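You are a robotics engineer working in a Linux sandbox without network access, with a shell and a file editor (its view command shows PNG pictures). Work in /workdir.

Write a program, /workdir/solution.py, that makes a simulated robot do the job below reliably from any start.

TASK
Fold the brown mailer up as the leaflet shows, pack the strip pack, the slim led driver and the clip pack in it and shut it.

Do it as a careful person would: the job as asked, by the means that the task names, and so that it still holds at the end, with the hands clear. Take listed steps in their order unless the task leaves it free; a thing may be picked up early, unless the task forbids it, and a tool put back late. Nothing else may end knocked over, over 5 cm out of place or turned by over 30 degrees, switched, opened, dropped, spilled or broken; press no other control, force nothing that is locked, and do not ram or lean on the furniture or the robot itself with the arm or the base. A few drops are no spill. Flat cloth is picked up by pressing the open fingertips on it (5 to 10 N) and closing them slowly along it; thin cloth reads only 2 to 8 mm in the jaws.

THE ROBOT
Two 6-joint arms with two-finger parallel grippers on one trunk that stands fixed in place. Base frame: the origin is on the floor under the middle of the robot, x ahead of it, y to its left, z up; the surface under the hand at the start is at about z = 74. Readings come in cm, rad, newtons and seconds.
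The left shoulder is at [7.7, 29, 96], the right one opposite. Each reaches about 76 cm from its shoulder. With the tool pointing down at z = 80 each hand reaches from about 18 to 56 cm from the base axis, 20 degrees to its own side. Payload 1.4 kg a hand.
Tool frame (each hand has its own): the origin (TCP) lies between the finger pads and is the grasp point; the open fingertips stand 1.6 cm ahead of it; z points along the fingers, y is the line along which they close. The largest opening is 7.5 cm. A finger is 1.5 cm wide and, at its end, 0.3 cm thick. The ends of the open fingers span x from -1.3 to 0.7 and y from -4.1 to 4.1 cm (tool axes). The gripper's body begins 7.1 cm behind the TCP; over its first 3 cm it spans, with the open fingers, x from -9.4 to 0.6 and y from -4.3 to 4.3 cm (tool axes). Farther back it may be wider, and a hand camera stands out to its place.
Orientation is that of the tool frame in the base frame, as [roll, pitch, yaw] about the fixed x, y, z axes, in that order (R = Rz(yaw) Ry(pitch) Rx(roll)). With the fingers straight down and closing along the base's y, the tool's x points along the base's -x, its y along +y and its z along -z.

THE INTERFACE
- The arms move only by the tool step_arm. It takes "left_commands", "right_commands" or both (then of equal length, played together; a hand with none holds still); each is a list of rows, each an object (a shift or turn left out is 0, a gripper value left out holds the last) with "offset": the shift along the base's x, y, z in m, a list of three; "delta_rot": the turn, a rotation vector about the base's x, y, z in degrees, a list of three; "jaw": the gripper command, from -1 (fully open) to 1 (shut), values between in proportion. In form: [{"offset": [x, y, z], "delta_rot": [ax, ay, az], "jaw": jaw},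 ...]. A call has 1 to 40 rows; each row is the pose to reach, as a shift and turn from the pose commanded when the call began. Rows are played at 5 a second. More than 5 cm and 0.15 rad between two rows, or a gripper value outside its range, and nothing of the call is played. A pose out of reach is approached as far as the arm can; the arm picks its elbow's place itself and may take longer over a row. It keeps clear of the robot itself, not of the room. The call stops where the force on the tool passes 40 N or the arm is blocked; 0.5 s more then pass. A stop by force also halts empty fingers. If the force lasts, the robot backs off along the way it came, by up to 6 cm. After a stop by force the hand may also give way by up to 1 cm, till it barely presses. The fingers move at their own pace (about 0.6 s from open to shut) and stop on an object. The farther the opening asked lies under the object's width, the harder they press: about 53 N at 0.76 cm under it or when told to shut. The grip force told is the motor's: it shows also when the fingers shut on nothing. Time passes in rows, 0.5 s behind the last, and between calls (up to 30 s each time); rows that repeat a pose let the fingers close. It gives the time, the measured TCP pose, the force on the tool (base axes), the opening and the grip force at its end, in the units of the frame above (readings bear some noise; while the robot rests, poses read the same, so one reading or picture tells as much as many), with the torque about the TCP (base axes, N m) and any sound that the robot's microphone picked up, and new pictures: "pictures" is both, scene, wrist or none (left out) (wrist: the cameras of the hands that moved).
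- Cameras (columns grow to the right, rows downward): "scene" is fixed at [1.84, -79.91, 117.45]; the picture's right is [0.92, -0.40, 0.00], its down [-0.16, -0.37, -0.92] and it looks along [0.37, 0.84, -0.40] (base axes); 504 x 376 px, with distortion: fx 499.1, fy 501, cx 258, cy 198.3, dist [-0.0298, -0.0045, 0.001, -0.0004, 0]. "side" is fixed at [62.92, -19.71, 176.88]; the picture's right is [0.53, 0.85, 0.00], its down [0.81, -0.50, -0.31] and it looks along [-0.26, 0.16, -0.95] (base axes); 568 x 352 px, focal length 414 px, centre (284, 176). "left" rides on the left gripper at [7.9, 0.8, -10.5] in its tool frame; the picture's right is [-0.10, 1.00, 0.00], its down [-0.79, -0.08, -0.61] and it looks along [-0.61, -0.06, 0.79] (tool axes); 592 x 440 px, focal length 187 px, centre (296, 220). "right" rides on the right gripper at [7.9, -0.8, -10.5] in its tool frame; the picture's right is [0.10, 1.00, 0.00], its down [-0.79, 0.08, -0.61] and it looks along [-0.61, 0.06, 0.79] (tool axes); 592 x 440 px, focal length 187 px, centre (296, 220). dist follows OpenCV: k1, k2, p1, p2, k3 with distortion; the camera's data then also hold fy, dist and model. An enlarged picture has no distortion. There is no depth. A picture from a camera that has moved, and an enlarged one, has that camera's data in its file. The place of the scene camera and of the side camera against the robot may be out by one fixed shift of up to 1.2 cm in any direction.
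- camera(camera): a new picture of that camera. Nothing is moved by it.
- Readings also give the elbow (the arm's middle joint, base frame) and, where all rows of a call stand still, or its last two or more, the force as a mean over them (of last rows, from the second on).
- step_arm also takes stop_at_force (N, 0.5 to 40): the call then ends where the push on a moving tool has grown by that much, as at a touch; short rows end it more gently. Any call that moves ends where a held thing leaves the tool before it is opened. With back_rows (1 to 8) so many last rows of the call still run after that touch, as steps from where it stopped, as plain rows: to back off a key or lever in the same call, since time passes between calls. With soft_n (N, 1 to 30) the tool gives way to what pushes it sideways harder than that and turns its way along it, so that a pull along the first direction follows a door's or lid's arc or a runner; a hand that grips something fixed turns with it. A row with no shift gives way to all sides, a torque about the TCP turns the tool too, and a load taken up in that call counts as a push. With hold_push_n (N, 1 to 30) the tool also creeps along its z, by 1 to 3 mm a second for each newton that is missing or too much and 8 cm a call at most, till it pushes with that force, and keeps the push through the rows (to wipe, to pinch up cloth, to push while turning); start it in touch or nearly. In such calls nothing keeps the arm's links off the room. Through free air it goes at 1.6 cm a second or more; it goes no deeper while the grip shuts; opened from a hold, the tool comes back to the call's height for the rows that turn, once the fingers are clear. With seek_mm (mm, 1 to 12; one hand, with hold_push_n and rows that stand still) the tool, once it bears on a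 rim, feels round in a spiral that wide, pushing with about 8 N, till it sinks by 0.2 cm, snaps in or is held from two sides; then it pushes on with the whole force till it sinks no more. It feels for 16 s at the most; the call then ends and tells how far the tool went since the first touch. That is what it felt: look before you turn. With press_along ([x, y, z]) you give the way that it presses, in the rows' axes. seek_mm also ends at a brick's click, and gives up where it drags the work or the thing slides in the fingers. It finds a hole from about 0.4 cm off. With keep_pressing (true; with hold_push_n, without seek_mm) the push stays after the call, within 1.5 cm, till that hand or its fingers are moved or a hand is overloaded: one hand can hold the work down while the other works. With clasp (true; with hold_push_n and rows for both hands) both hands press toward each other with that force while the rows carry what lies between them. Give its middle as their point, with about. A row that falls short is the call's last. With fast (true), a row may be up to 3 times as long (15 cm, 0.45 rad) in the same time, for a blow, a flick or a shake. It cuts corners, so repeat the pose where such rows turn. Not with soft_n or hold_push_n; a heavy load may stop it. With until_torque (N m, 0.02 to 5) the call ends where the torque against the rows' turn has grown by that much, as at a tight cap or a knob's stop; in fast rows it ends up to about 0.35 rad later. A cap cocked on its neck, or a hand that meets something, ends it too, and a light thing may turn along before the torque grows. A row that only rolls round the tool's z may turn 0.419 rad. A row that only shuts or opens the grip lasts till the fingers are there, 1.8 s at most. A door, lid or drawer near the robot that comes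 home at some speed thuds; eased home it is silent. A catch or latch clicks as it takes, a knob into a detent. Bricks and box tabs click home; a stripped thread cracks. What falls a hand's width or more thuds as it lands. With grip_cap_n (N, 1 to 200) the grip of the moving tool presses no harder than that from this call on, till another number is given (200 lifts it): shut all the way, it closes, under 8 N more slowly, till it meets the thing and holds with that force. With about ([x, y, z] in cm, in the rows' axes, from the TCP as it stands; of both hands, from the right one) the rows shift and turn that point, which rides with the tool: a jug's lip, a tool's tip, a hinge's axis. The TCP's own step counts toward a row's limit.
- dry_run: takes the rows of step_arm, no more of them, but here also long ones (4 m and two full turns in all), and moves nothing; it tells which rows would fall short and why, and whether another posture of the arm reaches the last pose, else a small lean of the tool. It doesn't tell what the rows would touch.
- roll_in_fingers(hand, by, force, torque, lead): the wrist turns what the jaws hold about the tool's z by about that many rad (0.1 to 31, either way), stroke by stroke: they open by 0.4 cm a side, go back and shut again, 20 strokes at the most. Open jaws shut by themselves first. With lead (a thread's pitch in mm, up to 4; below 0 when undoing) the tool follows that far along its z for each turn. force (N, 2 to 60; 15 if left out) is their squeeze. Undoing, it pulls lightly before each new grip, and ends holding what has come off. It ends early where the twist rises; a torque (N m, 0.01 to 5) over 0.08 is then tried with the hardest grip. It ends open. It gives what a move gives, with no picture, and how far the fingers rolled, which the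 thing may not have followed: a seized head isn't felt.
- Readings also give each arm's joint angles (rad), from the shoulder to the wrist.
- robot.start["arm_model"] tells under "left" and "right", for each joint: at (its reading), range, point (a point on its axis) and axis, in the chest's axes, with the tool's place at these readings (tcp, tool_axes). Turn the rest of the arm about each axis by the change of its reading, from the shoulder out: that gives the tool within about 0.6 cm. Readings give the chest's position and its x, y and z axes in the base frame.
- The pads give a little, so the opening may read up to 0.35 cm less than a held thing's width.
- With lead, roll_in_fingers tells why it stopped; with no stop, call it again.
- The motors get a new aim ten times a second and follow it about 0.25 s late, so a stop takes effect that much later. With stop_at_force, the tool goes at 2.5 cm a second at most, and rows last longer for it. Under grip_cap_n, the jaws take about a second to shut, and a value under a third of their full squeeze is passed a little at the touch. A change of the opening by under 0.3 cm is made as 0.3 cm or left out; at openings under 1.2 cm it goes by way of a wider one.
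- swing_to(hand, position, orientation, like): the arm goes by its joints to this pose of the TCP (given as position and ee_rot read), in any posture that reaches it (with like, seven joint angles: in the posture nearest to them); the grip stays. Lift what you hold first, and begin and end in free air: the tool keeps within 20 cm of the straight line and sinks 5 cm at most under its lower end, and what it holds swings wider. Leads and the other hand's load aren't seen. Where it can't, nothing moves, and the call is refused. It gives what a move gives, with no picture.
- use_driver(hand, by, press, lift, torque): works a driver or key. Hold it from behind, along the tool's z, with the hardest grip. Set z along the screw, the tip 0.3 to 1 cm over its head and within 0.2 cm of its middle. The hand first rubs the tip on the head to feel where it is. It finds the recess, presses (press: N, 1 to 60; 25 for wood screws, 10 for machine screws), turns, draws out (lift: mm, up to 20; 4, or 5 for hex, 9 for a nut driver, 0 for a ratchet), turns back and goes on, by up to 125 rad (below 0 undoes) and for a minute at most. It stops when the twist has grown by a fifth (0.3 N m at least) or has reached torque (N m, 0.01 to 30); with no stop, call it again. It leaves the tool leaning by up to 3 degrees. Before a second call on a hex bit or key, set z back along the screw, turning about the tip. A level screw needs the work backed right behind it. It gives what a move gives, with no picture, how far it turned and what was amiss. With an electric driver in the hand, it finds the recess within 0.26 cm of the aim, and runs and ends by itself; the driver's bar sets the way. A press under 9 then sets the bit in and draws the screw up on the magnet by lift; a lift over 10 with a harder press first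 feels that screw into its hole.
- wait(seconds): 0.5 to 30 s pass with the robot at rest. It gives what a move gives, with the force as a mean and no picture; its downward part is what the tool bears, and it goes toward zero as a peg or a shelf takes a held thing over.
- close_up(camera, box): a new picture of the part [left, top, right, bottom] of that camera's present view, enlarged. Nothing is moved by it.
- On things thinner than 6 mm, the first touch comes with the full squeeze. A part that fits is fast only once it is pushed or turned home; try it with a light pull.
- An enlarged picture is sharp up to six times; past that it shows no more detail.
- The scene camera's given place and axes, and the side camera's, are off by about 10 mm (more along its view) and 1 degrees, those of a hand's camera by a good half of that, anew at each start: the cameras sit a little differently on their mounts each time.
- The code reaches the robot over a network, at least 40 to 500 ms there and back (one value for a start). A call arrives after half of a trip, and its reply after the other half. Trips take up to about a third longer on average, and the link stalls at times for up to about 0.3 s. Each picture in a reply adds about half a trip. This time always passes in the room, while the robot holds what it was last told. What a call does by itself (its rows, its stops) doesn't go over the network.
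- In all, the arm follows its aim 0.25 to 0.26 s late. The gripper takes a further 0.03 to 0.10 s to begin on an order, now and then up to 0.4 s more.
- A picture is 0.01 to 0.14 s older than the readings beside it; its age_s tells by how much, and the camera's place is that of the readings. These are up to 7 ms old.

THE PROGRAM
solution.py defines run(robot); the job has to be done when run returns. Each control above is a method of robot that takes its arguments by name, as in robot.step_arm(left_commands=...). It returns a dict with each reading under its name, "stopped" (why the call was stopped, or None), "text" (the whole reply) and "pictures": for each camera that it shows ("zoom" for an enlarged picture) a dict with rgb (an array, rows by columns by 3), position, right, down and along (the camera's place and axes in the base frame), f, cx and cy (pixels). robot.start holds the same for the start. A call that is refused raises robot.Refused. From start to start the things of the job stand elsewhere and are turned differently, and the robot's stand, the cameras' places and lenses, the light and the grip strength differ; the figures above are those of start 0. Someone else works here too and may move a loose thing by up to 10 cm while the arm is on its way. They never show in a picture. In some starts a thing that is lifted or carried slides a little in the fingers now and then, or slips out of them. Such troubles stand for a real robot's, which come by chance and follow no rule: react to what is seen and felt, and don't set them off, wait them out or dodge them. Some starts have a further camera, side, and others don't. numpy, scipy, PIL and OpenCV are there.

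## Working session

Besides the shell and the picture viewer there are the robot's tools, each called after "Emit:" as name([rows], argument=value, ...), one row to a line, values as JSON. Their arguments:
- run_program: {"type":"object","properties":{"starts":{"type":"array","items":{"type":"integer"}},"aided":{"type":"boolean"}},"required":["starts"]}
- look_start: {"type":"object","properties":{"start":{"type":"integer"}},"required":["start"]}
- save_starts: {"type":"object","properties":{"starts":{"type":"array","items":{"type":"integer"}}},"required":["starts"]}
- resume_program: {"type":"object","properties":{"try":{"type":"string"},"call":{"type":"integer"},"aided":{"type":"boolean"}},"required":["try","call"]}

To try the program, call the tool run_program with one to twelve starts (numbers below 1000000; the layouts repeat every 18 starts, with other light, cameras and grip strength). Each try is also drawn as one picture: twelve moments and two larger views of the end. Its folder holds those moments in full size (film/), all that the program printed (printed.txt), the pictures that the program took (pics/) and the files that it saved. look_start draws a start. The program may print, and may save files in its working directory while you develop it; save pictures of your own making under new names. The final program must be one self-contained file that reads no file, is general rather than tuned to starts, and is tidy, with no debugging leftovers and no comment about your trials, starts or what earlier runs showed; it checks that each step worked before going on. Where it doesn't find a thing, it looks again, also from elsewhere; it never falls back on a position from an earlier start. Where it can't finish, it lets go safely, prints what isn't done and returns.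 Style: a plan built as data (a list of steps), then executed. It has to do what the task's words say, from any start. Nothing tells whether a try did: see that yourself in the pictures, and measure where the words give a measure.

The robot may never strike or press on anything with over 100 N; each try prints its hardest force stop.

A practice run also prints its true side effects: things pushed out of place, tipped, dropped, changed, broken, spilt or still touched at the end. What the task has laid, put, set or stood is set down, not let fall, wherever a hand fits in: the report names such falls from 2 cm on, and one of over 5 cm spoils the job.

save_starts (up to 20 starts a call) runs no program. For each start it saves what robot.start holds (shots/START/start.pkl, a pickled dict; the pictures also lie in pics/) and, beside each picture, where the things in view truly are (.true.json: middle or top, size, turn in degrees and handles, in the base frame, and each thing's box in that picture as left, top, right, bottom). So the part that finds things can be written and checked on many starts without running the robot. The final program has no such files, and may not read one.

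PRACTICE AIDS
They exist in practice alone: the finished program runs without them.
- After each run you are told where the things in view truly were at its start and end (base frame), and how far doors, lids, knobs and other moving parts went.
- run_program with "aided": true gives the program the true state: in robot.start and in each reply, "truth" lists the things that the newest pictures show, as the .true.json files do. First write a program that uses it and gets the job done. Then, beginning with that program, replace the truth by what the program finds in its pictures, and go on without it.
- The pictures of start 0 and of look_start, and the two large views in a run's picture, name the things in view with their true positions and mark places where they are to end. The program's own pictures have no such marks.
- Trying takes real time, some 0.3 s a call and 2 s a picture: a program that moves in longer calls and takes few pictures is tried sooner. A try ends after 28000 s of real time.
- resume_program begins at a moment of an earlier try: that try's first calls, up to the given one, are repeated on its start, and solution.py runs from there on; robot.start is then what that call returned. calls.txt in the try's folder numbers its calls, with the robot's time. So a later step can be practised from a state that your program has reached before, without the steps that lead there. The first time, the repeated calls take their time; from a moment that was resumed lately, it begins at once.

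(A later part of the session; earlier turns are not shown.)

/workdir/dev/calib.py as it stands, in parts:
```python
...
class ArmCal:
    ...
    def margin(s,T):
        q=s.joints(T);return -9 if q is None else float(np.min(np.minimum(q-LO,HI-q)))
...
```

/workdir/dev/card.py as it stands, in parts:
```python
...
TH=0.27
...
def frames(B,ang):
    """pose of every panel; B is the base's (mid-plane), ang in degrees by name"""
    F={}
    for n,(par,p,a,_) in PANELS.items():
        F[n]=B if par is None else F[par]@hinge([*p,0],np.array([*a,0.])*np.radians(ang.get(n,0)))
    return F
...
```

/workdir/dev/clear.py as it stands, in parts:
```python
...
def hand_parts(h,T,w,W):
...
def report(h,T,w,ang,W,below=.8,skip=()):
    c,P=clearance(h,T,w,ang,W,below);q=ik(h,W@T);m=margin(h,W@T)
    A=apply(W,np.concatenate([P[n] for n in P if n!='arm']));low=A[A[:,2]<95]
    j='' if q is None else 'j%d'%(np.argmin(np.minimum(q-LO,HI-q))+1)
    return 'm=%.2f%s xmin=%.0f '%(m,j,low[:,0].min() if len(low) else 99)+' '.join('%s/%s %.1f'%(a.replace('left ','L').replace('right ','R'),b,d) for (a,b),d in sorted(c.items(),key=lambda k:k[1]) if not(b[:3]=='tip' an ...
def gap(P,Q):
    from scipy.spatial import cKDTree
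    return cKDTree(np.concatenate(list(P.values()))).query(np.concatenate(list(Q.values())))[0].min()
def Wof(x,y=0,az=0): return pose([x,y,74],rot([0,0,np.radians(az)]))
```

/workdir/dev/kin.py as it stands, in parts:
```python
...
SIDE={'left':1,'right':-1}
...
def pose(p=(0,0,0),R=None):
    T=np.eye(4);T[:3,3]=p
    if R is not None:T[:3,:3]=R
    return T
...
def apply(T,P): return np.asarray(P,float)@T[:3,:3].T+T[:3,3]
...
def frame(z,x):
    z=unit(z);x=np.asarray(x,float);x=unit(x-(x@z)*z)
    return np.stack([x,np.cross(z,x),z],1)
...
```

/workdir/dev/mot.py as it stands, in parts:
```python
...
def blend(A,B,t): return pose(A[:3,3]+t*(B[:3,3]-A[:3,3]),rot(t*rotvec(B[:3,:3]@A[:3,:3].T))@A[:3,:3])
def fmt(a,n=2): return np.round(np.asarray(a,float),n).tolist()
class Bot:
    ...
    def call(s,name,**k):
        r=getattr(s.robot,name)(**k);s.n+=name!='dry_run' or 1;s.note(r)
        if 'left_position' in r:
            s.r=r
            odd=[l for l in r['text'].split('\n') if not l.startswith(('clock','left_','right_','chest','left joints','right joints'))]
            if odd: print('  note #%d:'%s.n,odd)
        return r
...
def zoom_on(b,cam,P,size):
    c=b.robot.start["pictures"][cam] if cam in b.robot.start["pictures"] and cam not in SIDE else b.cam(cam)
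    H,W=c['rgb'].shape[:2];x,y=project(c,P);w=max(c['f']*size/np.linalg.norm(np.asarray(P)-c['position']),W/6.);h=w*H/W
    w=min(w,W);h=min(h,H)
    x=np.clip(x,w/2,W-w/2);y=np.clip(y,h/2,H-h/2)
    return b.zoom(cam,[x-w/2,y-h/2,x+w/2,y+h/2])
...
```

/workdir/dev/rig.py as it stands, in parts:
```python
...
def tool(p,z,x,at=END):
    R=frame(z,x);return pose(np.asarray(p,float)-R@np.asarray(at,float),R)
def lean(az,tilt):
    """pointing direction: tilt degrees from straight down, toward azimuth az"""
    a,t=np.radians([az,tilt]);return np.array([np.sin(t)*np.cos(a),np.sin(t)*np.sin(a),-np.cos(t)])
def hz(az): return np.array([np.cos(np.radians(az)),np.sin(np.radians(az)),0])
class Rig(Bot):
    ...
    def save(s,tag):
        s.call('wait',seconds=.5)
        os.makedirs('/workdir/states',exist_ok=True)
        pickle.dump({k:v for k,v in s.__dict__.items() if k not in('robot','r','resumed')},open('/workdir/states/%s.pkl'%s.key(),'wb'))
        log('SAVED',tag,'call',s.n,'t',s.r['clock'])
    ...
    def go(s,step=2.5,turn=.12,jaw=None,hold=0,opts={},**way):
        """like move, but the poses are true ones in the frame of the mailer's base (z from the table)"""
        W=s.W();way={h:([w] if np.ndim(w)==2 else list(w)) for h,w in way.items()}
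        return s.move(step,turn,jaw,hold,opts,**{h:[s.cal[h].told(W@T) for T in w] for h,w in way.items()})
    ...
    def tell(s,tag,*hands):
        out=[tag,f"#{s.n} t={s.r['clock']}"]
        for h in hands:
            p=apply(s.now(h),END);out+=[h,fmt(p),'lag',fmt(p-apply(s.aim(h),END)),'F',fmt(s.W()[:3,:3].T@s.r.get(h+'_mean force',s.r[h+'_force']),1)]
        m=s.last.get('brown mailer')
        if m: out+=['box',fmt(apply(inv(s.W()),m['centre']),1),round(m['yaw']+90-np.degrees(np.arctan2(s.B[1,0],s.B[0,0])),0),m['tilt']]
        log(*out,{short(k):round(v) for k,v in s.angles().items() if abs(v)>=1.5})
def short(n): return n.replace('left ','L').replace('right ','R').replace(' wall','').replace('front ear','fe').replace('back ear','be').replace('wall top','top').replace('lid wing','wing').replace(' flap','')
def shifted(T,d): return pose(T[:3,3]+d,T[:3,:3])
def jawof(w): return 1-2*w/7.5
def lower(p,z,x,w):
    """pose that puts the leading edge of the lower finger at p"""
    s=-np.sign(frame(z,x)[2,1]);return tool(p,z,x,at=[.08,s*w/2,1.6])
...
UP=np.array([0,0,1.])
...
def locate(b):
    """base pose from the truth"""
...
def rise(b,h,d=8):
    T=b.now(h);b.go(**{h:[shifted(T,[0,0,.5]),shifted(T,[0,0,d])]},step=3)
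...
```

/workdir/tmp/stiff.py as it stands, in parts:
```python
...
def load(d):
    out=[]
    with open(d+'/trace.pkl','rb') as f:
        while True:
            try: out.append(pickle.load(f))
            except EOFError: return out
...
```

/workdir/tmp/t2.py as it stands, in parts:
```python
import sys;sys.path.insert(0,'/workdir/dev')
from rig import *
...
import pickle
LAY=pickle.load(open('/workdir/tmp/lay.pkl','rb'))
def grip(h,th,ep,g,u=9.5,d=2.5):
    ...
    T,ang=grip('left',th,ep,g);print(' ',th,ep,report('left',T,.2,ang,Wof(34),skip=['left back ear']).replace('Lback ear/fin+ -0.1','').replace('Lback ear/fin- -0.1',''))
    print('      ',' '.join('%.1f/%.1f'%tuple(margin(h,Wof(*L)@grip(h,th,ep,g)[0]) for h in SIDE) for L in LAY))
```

```bash
cd /workdir
cat > tmp/t3.py <<'E'
import sys;sys.path.insert(0,'/workdir/dev')
from rig import *
from clear import *
import pickle
LAY=pickle.load(open('/workdir/tmp/lay.pkl','rb'))
def grip(h,th,ep,g,u=9.5,d=2.5,up=1):
    s=SIDE[h];ang={'back':th,h+' back ear':ep};F=frames(pose([0,0,TH/2]),ang)[h+' back ear'];g=np.radians(g)
    return F@tool([u,s*(9.49+d),0],[-np.sin(g),-s*np.cos(g),0],up*np.array([np.cos(g),-s*np.sin(g),0])),ang
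for g,u,d in ((20,11.3,2.5),(35,11,3)):
  print('gamma',g)
  for th,ep in((50,30),(60,20),(70,10),(70,0),(90,0),(120,0),(140,0),(150,0),(160,-15),(170,-30)):
    T,ang=grip('right',th,ep,g,u,d);print(' ',th,ep,report('right',T,.2,ang,Wof(38),skip=['right back ear']).replace('Rback ear/fin+ -0.0','').replace('Rback ear/fin- -0.0',''))
    if th<=70:print('      ',' '.join('%.1f/%.1f'%tuple(margin(h,Wof(*L)@grip(h,th,ep,g,u,d)[0]) for h in SIDE) for L in LAY))
E
python3 tmp/t3.py
```

```text
gamma 20
  50 30 m=-0.65j6 xmin=34  
       -0.2/-1.0 -0.9/-0.0 -0.2/-1.1 -0.6/-0.3 -0.5/-0.9 -0.4/-0.9 -0.7/-0.5 0.2/-0.2 -0.9/-0.1 -0.8/0.3 -0.5/-0.9 -0.6/-0.7 -1.0/-0.1 -0.5/-0.8 -0.1/-1.0 -0.5/-0.9 0.1/-0.8 0.2/-0.4
  60 20 m=-0.36j6 xmin=36 table/rail -0.3   table/fin+ 0.0
       0.2/-0.9 -0.7/0.4 0.2/-0.9 -0.3/0.1 -0.2/-0.6 -0.0/-0.7 -0.4/-0.1 -0.1/-0.5 -1.0/0.3 -1.0/0.5 -0.1/-0.6 -0.3/-0.4 -1.0/0.3 -0.1/-0.5 0.3/-1.0 -0.1/-0.6 0.1/-1.0 -0.1/-0.6
  70 10 m=0.04j6 xmin=37 table/rail -1.3 table/fin+ -1.1 table/fin- -0.2  
       0.4/-0.6 -0.4/0.5 0.4/-0.6 0.1/0.4 0.3/-0.2 0.3/-0.3 0.0/0.4 -0.5/-0.7 -0.7/0.4 -0.9/0.2 0.3/-0.3 0.1/-0.0 -0.7/0.4 0.3/-0.2 0.3/-0.6 0.3/-0.2 -9.0/-1.0 -9.0/-0.9
  70 0 m=0.32j5 xmin=40 table/rail -2.1 table/fin+ -1.8 table/fin- -0.9   table/j5 0.6
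       -0.2/-0.2 0.0/0.4 0.0/-0.3 0.3/0.4 0.4/0.3 -9.0/0.1 0.3/0.4 -9.0/-0.9 -0.4/-0.2 -0.7/-0.1 0.4/0.2 0.0/0.3 -0.4/-0.0 0.4/0.3 -0.3/-0.1 0.3/0.3 -9.0/-0.8 -9.0/-1.0
  90 0 m=0.31j5 xmin=40 table/fin+ -1.0 table/fin- -1.0 table/rail -0.6  
  120 0 m=0.30j5 xmin=33 table/rail -2.7 table/fin- -2.2 table/fin+ -0.8  
  140 0 m=0.30j5 xmin=28 table/rail -3.7 table/fin- -2.6 table/fin+ -0.5   table/cyl 0.3
  150 0 m=0.24j4 xmin=26 table/rail -4.1 table/fin- -2.7 table/cyl -0.4 table/fin+ -0.4  
  160 -15 m=0.40j5 xmin=26 table/rail -0.9   table/fin- 0.4
  170 -30 m=0.62j5 xmin=26  
gamma 35
  50 30 m=-0.40j6 xmin=36  
       -0.1/-0.8 -0.6/0.0 -0.1/-0.8 -0.4/-0.2 -0.3/-0.6 -0.2/-0.6 -0.4/-0.3 0.1/-0.3 -1.0/-0.0 -1.1/0.3 -0.3/-0.6 -0.3/-0.4 -0.9/-0.0 -0.3/-0.5 -0.0/-1.0 -0.2/-0.6 0.1/-1.0 -0.0/-0.6
  60 20 m=-0.13j6 xmin=37  
       0.2/-0.6 -0.4/0.3 0.2/-0.6 -0.1/0.2 0.0/-0.3 0.1/-0.4 -0.1/0.0 -0.1/-0.6 -0.7/0.3 -0.9/0.4 0.0/-0.3 -0.1/-0.2 -0.7/0.3 0.0/-0.2 0.3/-0.7 0.0/-0.3 -0.1/-1.0 -0.2/-0.8
  70 10 m=0.18j6 xmin=38  
       0.4/-0.3 -0.1/0.7 0.5/-0.3 0.2/0.4 0.3/0.0 0.1/-0.1 0.2/0.4 -0.2/-0.8 -0.4/0.4 -0.6/0.3 0.3/-0.0 0.2/0.1 -0.4/0.5 0.3/0.1 0.3/-0.3 0.4/0.0 -9.0/-0.7 -9.0/-1.0
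  70 0 m=0.49j6 xmin=40   table/rail 0.4 table/fin+ 0.5
       -0.1/0.1 0.2/0.6 0.2/0.0 0.4/0.7 0.6/0.3 -9.0/0.3 0.5/0.6 -9.0/-1.0 -0.1/-0.0 -0.4/0.1 0.4/0.3 -9.0/0.4 -0.1/0.1 0.6/0.4 -0.1/0.1 0.3/0.3 -9.0/-0.4 -9.0/-0.9
  90 0 m=0.49j6 xmin=40  
  120 0 m=0.49j6 xmin=31 table/rail -0.4 table/fin- -0.0  
  140 0 m=0.42j4 xmin=26 table/rail -2.0 table/fin- -1.0  
  150 0 m=0.09j4 xmin=24 table/rail -2.7 table/fin- -1.5  
  160 -15 m=0.43j4 xmin=24   table/rail 0.4
  170 -30 m=0.52j3 xmin=23  
```

```bash
cd /workdir; python3 - <<'E'
import re
s=open('dev/mot.py').read()
s=s.replace("'left joints','right joints'))","'left joints','right joints','stops so far'))")
open('dev/mot.py','w').write(s)
E
cat > solution.py <<'E'
import sys;sys.path.insert(0,'/workdir/dev')
from rig import *
from card import frames
def run(robot):
    b=Rig(robot);locate(b)
    F=lambda a:frames(pose([0,0,TH/2]),{'back':52,'lid':a})['lid']
    P=lambda a,off:tool(apply(F(a),[20,2,off]),lean(25,45),hz(180))
    b.go(right=[tool([0,-12,20],lean(40,30),hz(180)),P(0,3)],jaw={'right':1},step=3)
    for a in (0,-8,-16,-30,-45):
        b.go(right=P(a,.2),step=.8,hold=1);b.tell('lid %d'%a,'right')
        if b.short: break
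    b.go(right=P(0,3),step=1);b.tell('off','right')
E
```

```text
(no output)
```

Emit:
resume_program(try="021_start2", call=33, aided=true)

```text
start 2: the program ran to its end; ended at 87 s after 7 calls; force stops 0; side effects: mailer left back ear is still touched; picture: runs/023_start2/film.png
truly, at the start (base frame, cm): brown mailer middle [36.3, 6.1, 74.1], turned -97.0 degrees; strip pack middle [26.1, -25.4, 74.8], turned -113.0 degrees; brown mailer inside top [36.7, 6.0, 74.3], turned -97.0 degrees; slim led driver middle [41.6, 39.9, 74.9], turned -89.0 degrees; clip pack middle [58.9, 34.8, 74.8], turned 174.0 degrees; brown mailer right front ear middle [25.9, -4.9, 74.1], turned to -0.0 degrees (shut 90.0, open 0.0); blue plug middle [26.3, 65.8, 74.7], turned -90.0 degrees; brown mailer right outer wall middle [34.8, -7.0, 74.1], turned to -0.0 degrees (shut 90.0, open 0.0); brown mailer right wall top middle [34.4, -10.7, 74.1], turned to 0.0 degrees (shut 90.0, open 0.0); brown mailer right inner wall middle [33.9, -14.3, 74.1], turned to 0.0 degrees (shut 90.0, open 0.0); brown mailer front wall middle [27.2, 7.1, 74.1], turned to 0.0 degrees (shut 90.0, open 0.0); blue test lead middle [40.7, 65.7, 74.3]; brown mailer right back ear middle [44.0, -7.0, 74.1], turned to 0.0 degrees (shut 90.0, open 0.0); brown mailer back wall middle [45.5, 5.0, 74.1], turned to -0.0 degrees (shut 90.0, open 0.0); brown mailer left front ear middle [28.7, 19.2, 74.1], turned to -0.0 degrees (shut 90.0, open 0.0); brown mailer right lid wing middle [53.3, -7.2, 74.1], turned to 0.0 degrees (shut 90.0, open 0.0)
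truly, at the end (base frame, cm): brown mailer middle [37.5, -1.1, 74.1], turned -90.0 degrees; strip pack middle [26.1, -25.4, 74.8], turned -113.0 degrees; brown mailer inside top [37.9, -1.1, 74.3], turned -90.0 degrees; slim led driver middle [41.6, 39.9, 74.9], turned -89.0 degrees; clip pack middle [58.9, 34.8, 74.8], turned 174.0 degrees; brown mailer left back ear middle [44.2, 10.4, 77.7], turned to 40.0 degrees (shut 90.0, open 0.0); brown mailer lid middle [52.4, -1.2, 82.6], turned to -17.6 degrees (shut 90.0, open 0.0); brown mailer left outer wall middle [37.6, 12.1, 74.2], turned to 0.1 degrees (shut 90.0, open 0.0); brown mailer left wall top middle [37.6, 15.8, 74.2], turned to -0.0 degrees (shut 90.0, open 0.0); brown mailer left inner wall middle [37.7, 19.4, 74.2], turned to -0.1 degrees (shut 90.0, open 0.0); brown mailer left lid wing middle [52.5, 10.0, 82.6], turned to 0.2 degrees (shut 90.0, open 0.0); brown mailer tuck flap middle [59.7, -1.2, 87.4], turned to -0.0 degrees (shut 90.0, open 0.0); brown mailer back wall middle [45.5, -1.1, 76.8], turned to 51.3 degrees (shut 90.0, open 0.0); brown mailer right lid wing middle [52.4, -12.4, 82.6], turned to 0.3 degrees (shut 90.0, open 0.0); brown mailer left front ear middle [28.5, 11.1, 74.2], turned to 0.1 degrees (shut 90.0, open 0.0); brown mailer right back ear middle [45.4, -13.2, 76.7], turned to 0.5 degrees (shut 90.0, open 0.0)
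truly, parts that move: brown mailer right front ear turns from 90 (shut) to 0 (open) degrees: -0 at the start, -0 to 0.6 on the way, 0.6 at the end; brown mailer right outer wall turns from 90 (shut) to 0 (open) degrees: -0 at the start, -0 to 0.7 on the way, 0 at the end; brown mailer right wall top turns from 90 (shut) to 0 (open) degrees: 0 at the start, 0 to 0.1 on the way, 0.1 at the end; brown mailer right inner wall turns from 90 (shut) to 0 (open) degrees: 0 at the start, 0 to 0 on the way, 0 at the end; brown mailer front wall turns from 90 (shut) to 0 (open) degrees: 0 at the start, 0 to 0 on the way, 0 at the end; brown mailer right back ear turns from 90 (shut) to 0 (open) degrees: 0 at the start, 0 to 0.5 on the way, 0.5 at the end; brown mailer back wall turns from 90 (shut) to 0 (open) degrees: -0 at the start, -0.1 to 52.1 on the way, 51.3 at the end; brown mailer left front ear turns from 90 (shut) to 0 (open) degrees: -0 at the start, -0 to 0.1 on the way, 0.1 at the end
```

```bash
cd /workdir; ./L
```

```text
/workdir/runs/023_start2/
state off by [0.0, 0.0, 0.01, -0.01, -0.03, 0.01, 0.01]
resumed /workdir/states/73.8_41.86_13.23_79.94_34.15_-18.38_89.96.pkl
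box at [37.2, -1.02] -1.2
lid 0 #35 t=78.5 right [14.37, 1.93, 11.34] lag [-0.05, -0.07, -0.03] F [-3.9, -1.8, 0.0] box [-0.0, 0.0, 0.1] 0.0 0 {'Lbe': 40, 'back': 52}
lid -8 #36 t=79.8 right [15.06, 1.94, 10.77] lag [-0.14, -0.06, 0.06] F [-4.0, -2.5, 0.8] box [-0.0, 0.0, 0.1] 0.0 0 {'lid': -5, 'Lbe': 40, 'back': 52}
lid -16 #37 t=81.2 right [15.8, 2.04, 10.07] lag [-0.08, 0.04, 0.13] F [-5.7, -3.4, 0.6] box [0.2, -0.1, 0.1] 0.0 0 {'lid': -11, 'Lbe': 40, 'back': 52}
lid -30 #38 t=82.8 right [16.89, 2.22, 8.81] lag [0.1, 0.22, 0.41] F [-4.3, -2.0, 4.3] box [0.3, -0.2, 0.1] 1.0 0 {'lid': -22, 'Lbe': 40, 'back': 51}
lid -45 #39 t=84.3 right [17.58, 2.27, 7.07] lag [0.26, 0.27, 0.52] F [-3.6, -1.7, 3.6] box [0.3, -0.2, 0.1] 1.0 0 {'lid': -38, 'Lbe': 40, 'back': 51}
off #40 t=86.9 right [12.33, 2.12, 13.08] lag [0.11, 0.12, -0.01] F [4.1, 2.1, -0.6] box [0.3, -0.1, 0.1] 1.0 0 {'Lbe': 40, 'lid': -18, 'back': 51}
```

```bash
cd /workdir
cat > tmp/t4.py <<'E'
import sys;sys.path.insert(0,'/workdir/dev')
from rig import *
from clear import *
import pickle
LAY=pickle.load(open('/workdir/tmp/lay.pkl','rb'))
def grip(h,th,lid,ep,g,u=18.8,d=2.8):
    s=SIDE[h];ang={'back':th,'lid':lid,h+' wing':ep};F=frames(pose([0,0,TH/2]),ang)[h+' wing'];g=np.radians(g)
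    return F@tool([u,s*(8.7+d),0],[-np.sin(g),-s*np.cos(g),0],[-np.cos(g),s*np.sin(g),0]),ang
for g in (0,-15):
  print('gamma',g)
  for th,lid,ep in((0,0,40),(30,-10,35),(60,-15,25),(90,-20,20),(120,-35,20),(150,-55,20),(172,-75,20),(172,-55,10)):
    T,ang=grip('left',th,lid,ep,g);print(' ',th,lid,ep,report('left',T,.2,ang,Wof(34),skip=['left wing']).replace('Lwing/fin+ -0.0','').replace('Lwing/fin- -0.0',''))
    print('      ',' '.join('%.1f/%.1f'%tuple(max(-1,margin(h,Wof(*L)@grip(h,th,lid,ep,g)[0])) for h in SIDE) for L in LAY).replace('0.','.').replace('-1.0','X'))
E
python3 tmp/t4.py
```

```text
gamma 0
  0 0 40 m=0.67j5 xmin=43  
       X/.7 X/.7 X/.7 X/.7 .7/.7 X/.7 X/.7 X/.6 .7/X .8/X X/.7 X/X .7/X .7/.7 X/.7 X/.7 X/.8 X/.9
  30 -10 35 m=0.61j5 xmin=39  
       X/.7 .7/.5 .5/.7 .6/.6 .6/.7 X/.7 .6/.6 X/.4 .7/.5 .8/.5 .6/.7 X/.6 .8/.5 .6/.6 .4/.3 .6/.7 X/.9 X/.6
  60 -15 25 m=0.44j5 xmin=35  
       .3/.4 .6/.3 .3/.7 .4/.3 .4/.5 .3/.6 .4/.4 X/.1 .3/.3 .8/.3 .4/.5 .4/.5 .5/.3 .4/.5 .3/-.0 .4/.5 X/.5 X/.3
  90 -20 20 m=0.36j5 xmin=26  
       .1/-.1 .5/.1 .1/.2 .3/-.1 .3/.1 .2/.3 .4/.1 -.7/-.3 -.2/.1 .3/-.2 .3/.2 .3/.4 -.0/.1 .3/.4 .1/X .2/.1 -.0/-.0 -.7/-.2
  120 -35 20 m=-0.25j4 xmin=19  
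       .1/X -.0/-.6 .0/-.3 -.0/X -.5/-.7 .2/-.3 -.0/-.9 -.9/-.6 X/.0 -.1/-.9 -.0/-.4 .2/.0 -.7/.0 -.5/-.2 .0/X .0/-.7 -.7/-.6 -.9/-.6
  150 -55 20 m=-0.86j4 xmin=15 table/cam -0.4  
       -.8/X -.4/-.9 X/-.8 -.5/-.9 X/X -.2/-.8 -.5/X -.9/-.8 X/X -.5/-.9 -.7/X -.3/-.4 X/X X/-.8 X/X -.6/X -.8/X -.9/-.8
  172 -75 20 m=-1.05j4 xmin=14 table/cam -3.1  
       X/X -.6/-.8 X/-.9 -.7/-.9 X/X -.4/X -.7/X -.9/-.8 X/X -.6/-.9 -.9/X -.4/-.6 X/-.9 X/X X/X -.8/X -.7/X -.9/-.9
  172 -55 10 m=-1.36j4 xmin=15 table/cam -3.5  
       -.6/X -.8/-.5 -.4/X X/-.5 -.7/X X/X X/.1 -.6/X X/-.5 -.7/-.5 X/X -.9/-.9 X/-.3 -.7/X -.5/X X/X -.7/X -.6/X
gamma -15
  0 0 40 m=0.75j5 xmin=40  
       .3/.9 .8/.7 .7/.9 .7/.7 .7/.8 X/.8 .7/.7 X/.4 .8/.7 1.0/.6 .7/.8 X/.7 .9/.7 .7/.8 .5/.4 .7/.8 X/1.0 X/.7
  30 -10 35 m=0.69j5 xmin=36  
       .5/.6 .8/.5 .5/.9 .7/.4 .6/.8 .6/.8 .7/.6 .4/.2 .5/.5 .9/.4 .6/.8 .7/.7 .7/.5 .6/.7 .5/.1 .6/.7 .5/.6 .4/.4
  60 -15 25 m=0.26j4 xmin=30  
       .3/-.2 .4/.2 .3/.2 .5/-.2 .1/.0 .4/.2 .5/-.0 -.3/-.5 -.3/.3 .3/.1 .4/.2 .5/.5 -.1/.3 .1/.3 .2/X .4/-.0 .1/-.1 .0/-.3
  90 -20 20 m=-0.62j4 xmin=24  
       -.6/X -.3/X -.8/-.5 -.4/X X/-.9 -.2/-.5 -.4/X X/X X/-.8 -.3/X -.5/-.6 -.2/-.3 -.8/-.9 X/-.5 -.8/X -.5/-.9 X/-.8 X/-.9
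  120 -35 20 m=-1.17j4 xmin=20 table/cam -0.6  
       X/X -.7/-.7 X/-.9 -.9/-.4 X/X -.8/X -.9/X X/X X/X -.7/-.8 X/X -.7/-.8 X/X X/X X/X X/X X/X X/X
  150 -55 20 m=-1.53j4 xmin=17 table/cam -3.8   table/j4 0.4
       X/X X/-.3 X/X X/-.3 X/X X/X X/X X/X X/X -.9/-.6 X/X X/X X/X X/X X/X X/X X/X X/X
  172 -75 20 m=-1.61j4 xmin=16 table/cam -6.4 table/j4 -2.5 table/arm -0.8  
       X/X X/-.2 X/X X/-.4 X/X X/X X/X -.9/X X/X X/-.6 X/X X/X X/X X/X X/X X/X X/X X/X
  172 -55 10 m=-2.06j4 xmin=18 table/j4 -6.4 table/cam -6.4 table/arm -3.9   table/rail 0.8
       X/X X/-.1 -.8/X X/-.2 -.6/X X/X X/-.2 -.9/X X/-.9 X/-.5 X/X X/X X/-.7 -.6/X -.9/X X/X X/X X/X
```

```bash
cd /workdir
cat > dev/paths.py <<'E'
from rig import *
from card import frames
FL=pose([0,0,TH/2])
def panel(name,**ang): return frames(FL,{k.replace('_',' '):v for k,v in ang.items()})[name]
MIR=np.diag([1.,-1,1,1])
def side(h,T): return T if h=='left' else MIR@T@MIR
def ear(th,ep): return frames(FL,{'back':th,'left back ear':ep})['left back ear']
def thin(th,ep,d=2.6,u=9.3): return ear(th,ep)@tool([u,9.49+d,0],[0,-1,0],[-1,0,0])
def wedge(p,tilt,w,yaw=0):
    """camera-up tool; p is the upper corner of the rear finger's end"""
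    return tool(p,lean(-90+yaw,tilt),UP,at=[.6,w/2*np.sign(frame(lean(-90+yaw,tilt),UP)[0,1]),1.6])
def on_ear(th,ep,r,d,off): return apply(ear(th,ep),[5.9+r,9.49+d,-off])
def pinch(th,ep,g=40,r=4.8,d=1.8):
    g=np.radians(g);return ear(th,ep)@tool([5.9+r,9.49+d,0],[-np.sin(g),-np.cos(g),0],[np.cos(g),-np.sin(g),0])
def holder(u,v,z,az=-50,tilt=18,x=90): return tool([u,v,z],lean(az,tilt),hz(x))
E
cat > tmp/t5.py <<'E'
import sys;sys.path.insert(0,'/workdir/dev')
from paths import *
from clear import *
import builtins;print=builtins.print
for X in (29,38):
  W=Wof(X);print('X',X)
  for th,ep,r,d,off,tilt in((16,20,4,7,.9,35),(16,20,4,4.8,.8,35),(16,45,4,4.8,.3,35),(16,60,4,4.6,.2,35),(18,60,4.5,2,.2,35),(22,58,5,0,.2,35),(35,52,5,-.5,.4,38),(50,45,4.8,-.7,.5,42),(70,35,4.5,-.8,.4,45),(90,15,4,-.8,.35,45)):
    p=on_ear(th,ep if d>0 else 0,r,d,off);T=wedge(p,tilt,7);a={'back':th,'left back ear':ep}
    print(' ',th,ep,fmt(p,1),report('left',T,7,a,W,.6))
  H=side('right',holder(-2.5,1,.3));print('holder',report('right',H,0,{'back':95},W,3,['all']),round(gap(hand_parts('right',H,0,W),hand_parts('left',T,7,W)),1))
for X in (29,38,45):
  print('X',X)
  for th,ep in((90,0),(110,-8),(130,-20),(150,-30),(172,-40)):
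    print(' ',th,ep,report('left',pinch(th,ep),.2,{'back':th,'left back ear':ep},Wof(X),1,['left back ear']).replace('Lback ear/fin+ -0.0','').replace('Lback ear/fin- -0.0',''))
E
python3 tmp/t5.py
```

```text
X 29
  16 20 [9.3, 16.4, 2.7] m=0.53j6 xmin=29 
  16 20 [9.5, 14.3, 2.1] m=0.44j6 xmin=29 Lback ear/fin- 0.1 Lback ear/tip- 0.3
  16 45 [8.9, 13.1, 4.3] m=0.39j6 xmin=28 Lback ear/fin- 0.1 Lback ear/tip- 0.1
  16 60 [8.7, 12.0, 5.0] m=0.34j6 xmin=28 Lback ear/tip- 0.1 Lback ear/fin- 0.2
  18 60 [9.7, 10.7, 3.1] m=0.29j6 xmin=29 Lback ear/tip- 0.1 Lback ear/fin- 0.2
  22 58 [10.6, 9.5, 1.8] m=0.25j6 xmin=30 back/tip- -0.1 Lback ear/tip- -0.0 Lback ear/fin- 0.0 back/fin- 0.4
  35 52 [10.2, 9.0, 2.7] m=0.24j6 xmin=30 Lback ear/fin- -0.1 back/tip- -0.1 back/fin- -0.1 Lback ear/tip- -0.0 Lback ear/fin+ 0.5
  50 45 [9.4, 8.8, 3.5] m=0.25j6 xmin=29 Lback ear/fin- -0.1 back/fin- -0.1 back/tip- 0.1 Lback ear/tip- 0.2 Lwing/fin- 0.3
  70 35 [7.8, 8.7, 4.2] m=0.24j6 xmin=27 back/fin- -0.0 Lback ear/fin- -0.0 back/tip- 0.1 Lback ear/tip- 0.3 Lwing/fin- 0.3
  90 15 [6.3, 8.7, 4.1] m=0.23j6 xmin=26 back/tip- 0.2 back/fin- 0.2 Lback ear/tip- 0.2 Lback ear/fin- 0.2
holder m=0.89j3 xmin=19 table/fin+ 1.0 table/fin- 1.0 4.4
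X 38
  16 20 [9.3, 16.4, 2.7] m=0.52j6 xmin=38 
  16 20 [9.5, 14.3, 2.1] m=0.45j6 xmin=38 Lback ear/fin- 0.1 Lback ear/tip- 0.3
  16 45 [8.9, 13.1, 4.3] m=0.41j6 xmin=37 Lback ear/fin- 0.1 Lback ear/tip- 0.1
  16 60 [8.7, 12.0, 5.0] m=0.37j6 xmin=37 Lback ear/tip- 0.1 Lback ear/fin- 0.2
  18 60 [9.7, 10.7, 3.1] m=0.34j6 xmin=38 Lback ear/tip- 0.1 Lback ear/fin- 0.2
  22 58 [10.6, 9.5, 1.8] m=0.30j6 xmin=39 back/tip- -0.1 Lback ear/tip- -0.0 Lback ear/fin- 0.0 back/fin- 0.4
  35 52 [10.2, 9.0, 2.7] m=0.30j6 xmin=39 Lback ear/fin- -0.1 back/tip- -0.1 back/fin- -0.1 Lback ear/tip- -0.0 Lback ear/fin+ 0.5
  50 45 [9.4, 8.8, 3.5] m=0.30j6 xmin=38 Lback ear/fin- -0.1 back/fin- -0.1 back/tip- 0.1 Lback ear/tip- 0.2 Lwing/fin- 0.3
  70 35 [7.8, 8.7, 4.2] m=0.30j6 xmin=36 back/fin- -0.0 Lback ear/fin- -0.0 back/tip- 0.1 Lback ear/tip- 0.3 Lwing/fin- 0.3
  90 15 [6.3, 8.7, 4.1] m=0.29j6 xmin=35 back/tip- 0.2 back/fin- 0.2 Lback ear/tip- 0.2 Lback ear/fin- 0.2
holder m=1.14j3 xmin=28 table/fin+ 1.0 table/fin- 1.0 tuck/j5 2.0 lid/j5 2.7 4.3
X 29
  90 0 m=0.39j6 xmin=30  
  110 -8 m=0.59j6 xmin=27  
  130 -20 m=0.49j3 xmin=21  
  150 -30 m=0.31j3 xmin=17  
  172 -40 m=0.12j3 xmin=13  
X 38
  90 0 m=0.41j6 xmin=40  
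  110 -8 m=0.62j6 xmin=36  
  130 -20 m=0.76j5 xmin=30  
  150 -30 m=0.70j3 xmin=26  
  172 -40 m=0.46j3 xmin=23  
X 45
  90 0 m=0.42j6 xmin=46  
  110 -8 m=0.63j6 xmin=43  
  130 -20 m=0.76j5 xmin=37  
  150 -30 m=0.87j5 xmin=33  
  172 -40 m=0.76j3 xmin=30  
```

```bash
cd /workdir; cat >> dev/paths.py <<'E'
def other(h): return 'right' if h=='left' else 'left'
def press(b,h,u,v,depth=.8,**k):
    H=lambda z:side(h,holder(u,v,z,**k))
    b.go(**{h:[H(9),H(1)]},jaw={h:1},step=3);b.go(**{h:H(-depth)},step=1);b.tell('hold',h)
def G(b,h,poses,w=None,tag=None,**k):
    if np.ndim(poses)==2: poses=[poses]
    if w is not None: k['jaw']={h:jawof(w)}
    r=b.go(**{h:[side(h,T) for T in poses]},**k)
    if tag: b.tell(tag,h)
    return r
def rel(b,x,y,az): return inv(b.W())@pose([x,y,74],rot([0,0,np.radians(az)]))
def snap(b,P=(3,0,6),size=45,cam='scene'): zoom_on(b,cam,apply(b.W(),P),size)
E
cat > solution.py <<'E'
import sys;sys.path.insert(0,'/workdir/dev')
from paths import *
def run(robot):
    b=Rig(robot);h='left';o=other(h);s=SIDE[h]
    b.go(left=tool([5,18,10],lean(-90,20),hz(180)),right=side('right',holder(-2.5,3,9)),step=4)
    press(b,o,-2.5,3)
    pry(b,h,(9.3,s*9.49),90*s,5.56,45)
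    z=lean(-90,45);L=lambda th,r:lower(arc((9.3,9.49),90,th,r,.14),z,hz(180),2)
    G(b,h,[L(20,7.5),L(6,6.8),L(7,4.8),L(25,4.6),L(43,4.4),L(43,2.6)],step=1,tag='under')
    G(b,h,thin(0,45),0,'grip',hold=4,step=.3);log(b.r[h+'_width'])
    rise(b,o,12)
    M=rel(b,37,0,0)
    b.go(**{h:[blend(np.eye(4),M,t)@side(h,thin(55*t,45-5*t)) for t in (.25,.5,.75,1)]},step=1.5,hold=1);b.tell('raised',h);locate(b)
    press(b,o,-2.5,3)
    G(b,h,[thin(35,40),thin(20,35)],step=1.5)
    G(b,h,thin(20,35),3,hold=3);G(b,h,thin(20,30,d=8),3,'released',step=2)
    b.save('P1')
E
```

```text
(no output)
```

Emit:
resume_program(try="007_start2", call=9, aided=true)

```text
start 2: the program ran to its end; ended at 69 s after 18 calls; force stops 0; side effects: mailer is still touched; picture: runs/024_start2/film.png
truly, at the start (base frame, cm): brown mailer middle [36.3, 6.1, 74.1], turned -97.0 degrees; strip pack middle [26.1, -25.4, 74.8], turned -113.0 degrees; brown mailer inside top [36.7, 6.0, 74.3], turned -97.0 degrees; slim led driver middle [41.6, 39.9, 74.9], turned -89.0 degrees; clip pack middle [58.9, 34.8, 74.8], turned 174.0 degrees; brown mailer right front ear middle [25.9, -4.9, 74.1], turned to -0.0 degrees (shut 90.0, open 0.0); blue plug middle [26.3, 65.8, 74.7], turned -90.0 degrees; brown mailer right outer wall middle [34.8, -7.0, 74.1], turned to -0.0 degrees (shut 90.0, open 0.0); brown mailer right wall top middle [34.4, -10.7, 74.1], turned to 0.0 degrees (shut 90.0, open 0.0); brown mailer right inner wall middle [33.9, -14.3, 74.1], turned to 0.0 degrees (shut 90.0, open 0.0); brown mailer front wall middle [27.2, 7.1, 74.1], turned to 0.0 degrees (shut 90.0, open 0.0); blue test lead middle [40.7, 65.7, 74.3]; brown mailer right back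 ear middle [44.0, -7.0, 74.1], turned to 0.0 degrees (shut 90.0, open 0.0); brown mailer back wall middle [45.5, 5.0, 74.1], turned to -0.0 degrees (shut 90.0, open 0.0); brown mailer left front ear middle [28.7, 19.2, 74.1], turned to -0.0 degrees (shut 90.0, open 0.0); brown mailer right lid wing middle [53.3, -7.2, 74.1], turned to 0.0 degrees (shut 90.0, open 0.0)
truly, at the end (base frame, cm): brown mailer middle [36.9, -0.2, 74.1], turned -91.0 degrees; strip pack middle [25.9, -26.6, 74.8], turned -119.0 degrees; brown mailer inside top [37.3, -0.2, 74.3], turned -91.0 degrees; slim led driver middle [41.6, 39.9, 74.9], turned -89.0 degrees; clip pack middle [58.9, 34.8, 74.8], turned 174.0 degrees; brown mailer left back ear middle [45.7, 11.6, 76.1], turned to 22.1 degrees (shut 90.0, open 0.0); brown mailer front wall middle [27.6, -0.1, 74.2], turned to 1.0 degrees (shut 90.0, open 0.0); brown mailer left wall top middle [37.1, 16.7, 74.2], turned to -0.0 degrees (shut 90.0, open 0.0); brown mailer left inner wall middle [37.2, 20.3, 74.2], turned to -0.0 degrees (shut 90.0, open 0.0); brown mailer left outer wall middle [37.1, 13.0, 74.2], turned to 0.1 degrees (shut 90.0, open 0.0); brown mailer right outer wall middle [36.7, -13.4, 74.2], turned to 0.2 degrees (shut 90.0, open 0.0); brown mailer right front ear middle [27.6, -12.2, 74.2], turned to 0.0 degrees (shut 90.0, open 0.0); brown mailer back wall middle [45.9, -0.4, 75.2], turned to 18.9 degrees (shut 90.0, open 0.0); brown mailer left lid wing middle [54.7, 10.7, 78.2], turned to 0.0 degrees (shut 90.0, open 0.0); brown mailer right wall top middle [36.6, -17.1, 74.2], turned to 0.0 degrees (shut 90.0, open 0.0); brown mailer right back ear middle [45.6, -12.5, 75.2], turned to 0.1 degrees (shut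 90.0, open 0.0)
truly, parts that move: brown mailer right front ear turns from 90 (shut) to 0 (open) degrees: -0 at the start, -0 to -0 on the way, 0 at the end; brown mailer right outer wall turns from 90 (shut) to 0 (open) degrees: -0 at the start, -0 to 0.2 on the way, 0.2 at the end; brown mailer right wall top turns from 90 (shut) to 0 (open) degrees: 0 at the start, 0 to 0 on the way, 0 at the end; brown mailer right inner wall turns from 90 (shut) to 0 (open) degrees: 0 at the start, 0 to 0 on the way, 0 at the end; brown mailer front wall turns from 90 (shut) to 0 (open) degrees: 0 at the start, 0 to 1 on the way, 1 at the end; brown mailer right back ear turns from 90 (shut) to 0 (open) degrees: 0 at the start, 0 to 0.1 on the way, 0.1 at the end; brown mailer back wall turns from 90 (shut) to 0 (open) degrees: -0 at the start, -0 to 52.5 on the way, 18.9 at the end; brown mailer left front ear turns from 90 (shut) to 0 (open) degrees: -0 at the start, -0 to 0.1 on the way, 0.1 at the end
```

```bash
cd /workdir; ./L
```

```text
/workdir/runs/024_start2/
state off by [0.0, 0.02, 0.02, 0.0, 0.01, 0.02, 0.01]
resumed /workdir/states/30.2_36.46_13.0_80.14_36.38_-6.84_80.1.pkl
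hold #12 t=36.8 right [-2.54, -3.09, 0.01] lag [-0.04, -0.09, 0.81] F [-6.5, -5.5, 19.5] box [-0.0, 0.0, 0.1] -0.0 0 {}
push #15 t=42.5 left [9.29, 13.92, 1.08] lag [-0.01, 1.05, -0.39] F [4.0, 10.2, 1.9] box [-0.0, 0.0, 0.1] -0.0 0 {}
top #16 t=46.5 left [9.59, 12.44, 4.01] lag [0.29, 0.96, -0.34] F [7.0, 4.7, 0.3] box [0.1, -0.1, 0.1] -0.0 0 {'Lbe': 37}
off #17 t=49.2 box [0.1, -0.1, 0.1] -0.0 0 {'Lbe': 14}
under #18 t=52.4 left [9.5, 11.12, 2.54] lag [0.2, 0.34, 0.02] F [0.3, 1.1, 0.8] box [0.2, -0.1, 0.1] -1.0 0 {'Lbe': 38}
grip #19 t=54.5 left [9.38, 11.29, 2.21] lag [0.08, -0.03, 0.23] F [-2.5, -0.1, 3.4] box [0.2, -0.1, 0.1] -1.0 0 {'Lbe': 45}
0.19
raised #21 t=59.5 left [6.16, 6.03, 3.92] lag [-0.3, -0.15, 0.04] F [-0.6, 1.6, 3.6] box [1.1, -6.2, 0.3] 6.0 1 {'Lbe': 40, 'back': 52}
box at [36.7, -0.2] -0.7
hold #23 t=62.6 right [-2.44, -3.08, -0.06] lag [0.06, -0.08, 0.74] F [-6.3, -4.2, 23.2] box [-0.0, 0.0, 0.1] 1.0 0 {'Lbe': 40, 'back': 52}
released #26 t=68.0 left [7.69, 16.47, 4.88] lag [-0.03, 0.05, -0.18] F [-0.7, 0.2, -2.8] box [0.2, 0.0, 0.1] -0.0 0 {'Lbe': 22, 'back': 19}
SAVED P1 call 27 t 69.3
```

```bash
cd /workdir; cat > solution.py <<'E'
import sys;sys.path.insert(0,'/workdir/dev')
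from paths import *
def run(robot):
    b=Rig(robot);h='left';o=other(h);s=SIDE[h];locate(b)
    P=lambda th,ep,r,d,off,tilt:wedge(on_ear(th,ep if d>0 else 0,r,d,off),tilt,7)
    G(b,h,[wedge([9.5,19,7],35,7),P(17,15,4,7,.9,35)],7,'beside',step=3)
    G(b,h,[P(17,15,4,4.8,.8,35),P(17,30,4,4.8,.4,35),P(17,45,4,4.8,.3,35),P(17,60,4,4.6,.2,35)],7,'ear up',step=1)
    G(b,h,[P(18,60,4.5,2,.2,35),P(22,58,5,0,.2,35)],7,'in',step=1)
    for a in((35,52,5,-.5,.4,38),(50,45,4.8,-.7,.5,42),(70,35,4.5,-.8,.4,45),(90,15,4,-.8,.35,45)): G(b,h,P(*a),7,'push %d'%a[0],step=1)
    snap(b)
    for w,d in((5,.3),(3,1),(1.5,1.5)): G(b,h,wedge([6.1,9.49+d,4.8],47,w),w,'close',step=1,hold=1)
    G(b,h,pinch(90,0),0,'pinch',hold=3);log(b.r[h+'_width'])
    rise(b,o,12);b.go(**{o:side(o,holder(-4,22,14))},step=4)
    M=rel(b,45,0,0);b.go(**{h:M@side(h,pinch(90,0))},step=1.5,hold=1);b.tell('moved',h);locate(b)
    b.save('upright')
    for th,ep in((110,-8),(130,-20),(150,-30),(172,-40),(150,-30),(120,-10),(90,0)): G(b,h,pinch(th,ep),0,'wall %d'%th,step=1)
    G(b,h,pinch(90,0),3,hold=3);G(b,h,shifted(pinch(90,0),[0,6,3]),3,'released')
    b.save('back done')
E
```

```text
(no output)
```

Emit:
resume_program(try="024_start2", call=27, aided=true)

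```text
start 2: the program ran to its end; ended at 112 s after 27 calls; force stops 0; side effects: none; picture: runs/025_start2/film.png
truly, at the start (base frame, cm): brown mailer middle [36.3, 6.1, 74.1], turned -97.0 degrees; strip pack middle [26.1, -25.4, 74.8], turned -113.0 degrees; brown mailer inside top [36.7, 6.0, 74.3], turned -97.0 degrees; slim led driver middle [41.6, 39.9, 74.9], turned -89.0 degrees; clip pack middle [58.9, 34.8, 74.8], turned 174.0 degrees; brown mailer right front ear middle [25.9, -4.9, 74.1], turned to -0.0 degrees (shut 90.0, open 0.0); blue plug middle [26.3, 65.8, 74.7], turned -90.0 degrees; brown mailer right outer wall middle [34.8, -7.0, 74.1], turned to -0.0 degrees (shut 90.0, open 0.0); brown mailer right wall top middle [34.4, -10.7, 74.1], turned to 0.0 degrees (shut 90.0, open 0.0); brown mailer right inner wall middle [33.9, -14.3, 74.1], turned to 0.0 degrees (shut 90.0, open 0.0); brown mailer front wall middle [27.2, 7.1, 74.1], turned to 0.0 degrees (shut 90.0, open 0.0); blue test lead middle [40.7, 65.7, 74.3]; brown mailer right back ear middle [44.0, -7.0, 74.1], turned to 0.0 degrees (shut 90.0, open 0.0); brown mailer back wall middle [45.5, 5.0, 74.1], turned to -0.0 degrees (shut 90.0, open 0.0); brown mailer left front ear middle [28.7, 19.2, 74.1], turned to -0.0 degrees (shut 90.0, open 0.0); brown mailer right lid wing middle [53.3, -7.2, 74.1], turned to 0.0 degrees (shut 90.0, open 0.0)
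truly, at the end (base frame, cm): brown mailer middle [37.2, -1.7, 76.0], turned -91.0 degrees; strip pack middle [25.9, -26.6, 74.8], turned -119.0 degrees; brown mailer inside top [37.6, -1.7, 76.0], turned -91.0 degrees; slim led driver middle [41.6, 39.9, 74.9], turned -89.0 degrees; clip pack middle [58.9, 34.8, 74.8], turned 174.0 degrees; brown mailer left wall top middle [37.4, 15.1, 76.0], turned to -0.0 degrees (shut 90.0, open 0.0); brown mailer left inner wall middle [37.5, 18.8, 76.0], turned to -0.0 degrees (shut 90.0, open 0.0); brown mailer left back ear middle [46.2, 9.7, 75.8], turned to 38.0 degrees (shut 90.0, open 0.0); brown mailer left outer wall middle [37.4, 11.5, 76.0], turned to 0.0 degrees (shut 90.0, open 0.0); brown mailer right front ear middle [28.3, -13.7, 78.8], turned to 0.0 degrees (shut 90.0, open 0.0); brown mailer right inner wall middle [36.9, -22.3, 76.0], turned to 0.0 degrees (shut 90.0, open 0.0); brown mailer right wall top middle [36.9, -18.6, 76.0], turned to -0.0 degrees (shut 90.0, open 0.0); brown mailer left front ear middle [28.7, 10.5, 78.8], turned to 0.1 degrees (shut 90.0, open 0.0); brown mailer right outer wall middle [37.0, -14.9, 76.0], turned to 0.0 degrees (shut 90.0, open 0.0); brown mailer left lid wing middle [55.5, 9.2, 74.2], turned to 0.0 degrees (shut 90.0, open 0.0); brown mailer back wall middle [46.2, -1.9, 74.2], turned to 18.3 degrees (shut 90.0, open 0.0)
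truly, parts that move: brown mailer right front ear turns from 90 (shut) to 0 (open) degrees: -0 at the start, -0 to -0 on the way, 0 at the end; brown mailer right outer wall turns from 90 (shut) to 0 (open) degrees: -0 at the start, -0 to 0.2 on the way, 0 at the end; brown mailer right wall top turns from 90 (shut) to 0 (open) degrees: 0 at the start, 0 to 0 on the way, -0 at the end; brown mailer right inner wall turns from 90 (shut) to 0 (open) degrees: 0 at the start, 0 to 0 on the way, 0 at the end; brown mailer front wall turns from 90 (shut) to 0 (open) degrees: 0 at the start, 0 to 1 on the way, 1 at the end; brown mailer right back ear turns from 90 (shut) to 0 (open) degrees: 0 at the start, 0 to 0.1 on the way, 0.1 at the end; brown mailer back wall turns from 90 (shut) to 0 (open) degrees: -0 at the start, -0 to 52.9 on the way, 18.3 at the end; brown mailer left front ear turns from 90 (shut) to 0 (open) degrees: -0 at the start, -0 to 0.1 on the way, 0.1 at the end
```

```bash
cd /workdir; ./L
```

```text
/workdir/runs/025_start2/
state off by [0.0, -0.02, 0.03, 0.0, 0.0, 0.02, 0.02]
resumed /workdir/states/69.3_44.11_17.71_80.08_33.18_-2.3_76.22.pkl
box at [36.88, -0.2] -0.9
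beside #28 t=73.6 left [5.94, 16.94, 2.19] lag [-0.01, 0.03, 0.28] F [-0.1, -0.2, 1.7] box [0.0, 0.0, 0.1] -0.0 0 {'Lbe': 22, 'back': 19}
ear up #29 t=76.1 left [5.0, 12.55, 4.54] lag [-0.09, 0.16, -0.18] F [-0.4, 1.9, -0.6] box [0.0, 0.0, 0.1] -0.0 0 {'Lbe': 55, 'back': 20}
in #30 t=77.8 left [7.03, 10.13, 1.47] lag [-0.08, 0.21, -0.06] F [-2.8, 2.1, 2.1] box [0.0, 0.0, 0.1] -0.0 0 {'Lbe': 54, 'back': 18}
push 35 #31 t=78.8 left [6.92, 10.02, 1.75] lag [0.2, 0.62, -0.61] F [3.0, 1.7, -2.9] box [0.0, 0.0, 0.1] -0.0 0 {'Lbe': 53, 'back': 21}
push 50 #32 t=80.1 left [6.43, 9.91, 2.25] lag [0.56, 0.73, -0.89] F [3.4, 3.4, -0.7] box [0.0, 0.0, 0.1] -0.0 0 {'Lbe': 48, 'back': 30}
push 70 #33 t=81.2 left [5.56, 9.84, 2.92] lag [1.24, 0.78, -0.94] F [5.6, 2.6, -2.6] box [0.0, 0.0, 0.1] -0.0 0 {'Lbe': 43, 'back': 43}
push 90 #34 t=82.4 left [4.72, 9.85, 3.08] lag [1.97, 0.79, -0.69] F [8.8, 3.5, -2.4] box [0.0, 0.0, 0.1] -0.0 0 {'Lbe': 41, 'back': 53}
close #37 t=84.4 left [4.35, 10.64, 3.86] lag [0.75, 0.5, -0.56] F [-0.6, 0.7, 0.0] box [0.0, 0.0, 0.1] -0.0 0 {'Lbe': 76, 'back': 34}
close #38 t=85.7 left [4.67, 11.07, 4.16] lag [0.07, 0.22, -0.26] F [-3.3, -0.2, 2.8] box [0.0, 0.0, 0.1] -0.0 0 {'Lbe': 77, 'back': 24}
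close #39 t=86.8 left [5.32, 11.44, 4.27] lag [-0.03, 0.1, -0.15] F [1.2, 0.3, -1.0] box [0.0, 0.0, 0.1] -0.0 0 {'Lbe': 73, 'back': 21}
pinch #40 t=88.4 left [5.97, 11.43, 4.81] lag [0.07, 0.14, -0.13] F [-0.3, -0.3, 1.1] box [0.0, 0.0, 0.1] -0.0 0 {'Lbe': 75, 'back': 16}
0.0
moved #43 t=94.0 left [13.85, 11.77, 4.93] lag [0.02, 0.06, -0.01] F [-4.0, -1.2, 1.1] box [0.3, -1.5, 2.0] -0.0 18 {'Lbe': 38, 'back': 18}
box at [37.1, -1.73] -0.9
SAVED upright call 44 t 95.2
wall 110 #45 t=97.9 left [4.38, 11.31, 4.68] lag [-0.11, 0.04, -0.06] F [3.0, -0.1, -1.8] box [0.1, 0.0, 2.0] -0.0 18 {'Lbe': 38, 'back': 18}
wall 130 #46 t=99.5 left [3.25, 11.16, 4.14] lag [-0.04, -0.02, -0.06] F [3.1, 1.0, -3.8] box [0.1, 0.0, 2.0] -0.0 18 {'Lbe': 38, 'back': 18}
wall 150 #47 t=101.0 left [2.09, 11.04, 3.18] lag [-0.1, -0.01, -0.14] F [3.2, 0.4, -1.9] box [0.1, 0.0, 2.0] -0.0 18 {'Lbe': 38, 'back': 18}
wall 172 #48 t=102.5 left [1.32, 10.82, 2.05] lag [0.01, -0.05, 0.1] F [1.5, -0.3, 2.6] box [0.1, 0.0, 1.9] -0.0 17 {'Lbe': 38, 'back': 18}
wall 150 #49 t=104.1 left [2.23, 11.13, 3.34] lag [0.04, 0.08, 0.02] F [-3.2, -0.5, 1.7] box [0.1, 0.0, 2.0] -0.0 18 {'Lbe': 38, 'back': 18}
wall 120 #50 t=106.0 left [3.85, 11.26, 4.49] lag [0.08, -0.0, 0.04] F [-2.0, -1.5, 0.8] box [0.1, 0.0, 2.0] -0.0 18 {'Lbe': 38, 'back': 18}
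wall 90 #51 t=107.8 left [5.96, 11.3, 4.92] lag [0.06, 0.01, -0.01] F [-2.4, -0.5, 1.4] box [0.1, 0.0, 2.0] -0.0 18 {'Lbe': 38, 'back': 18}
released #53 t=110.8 left [5.8, 17.36, 7.67] lag [-0.1, 0.07, -0.26] F [0.5, -1.1, -1.7] box [0.1, 0.0, 2.0] -0.0 18 {'Lbe': 38, 'back': 18}
SAVED back done call 54 t 112.0
```

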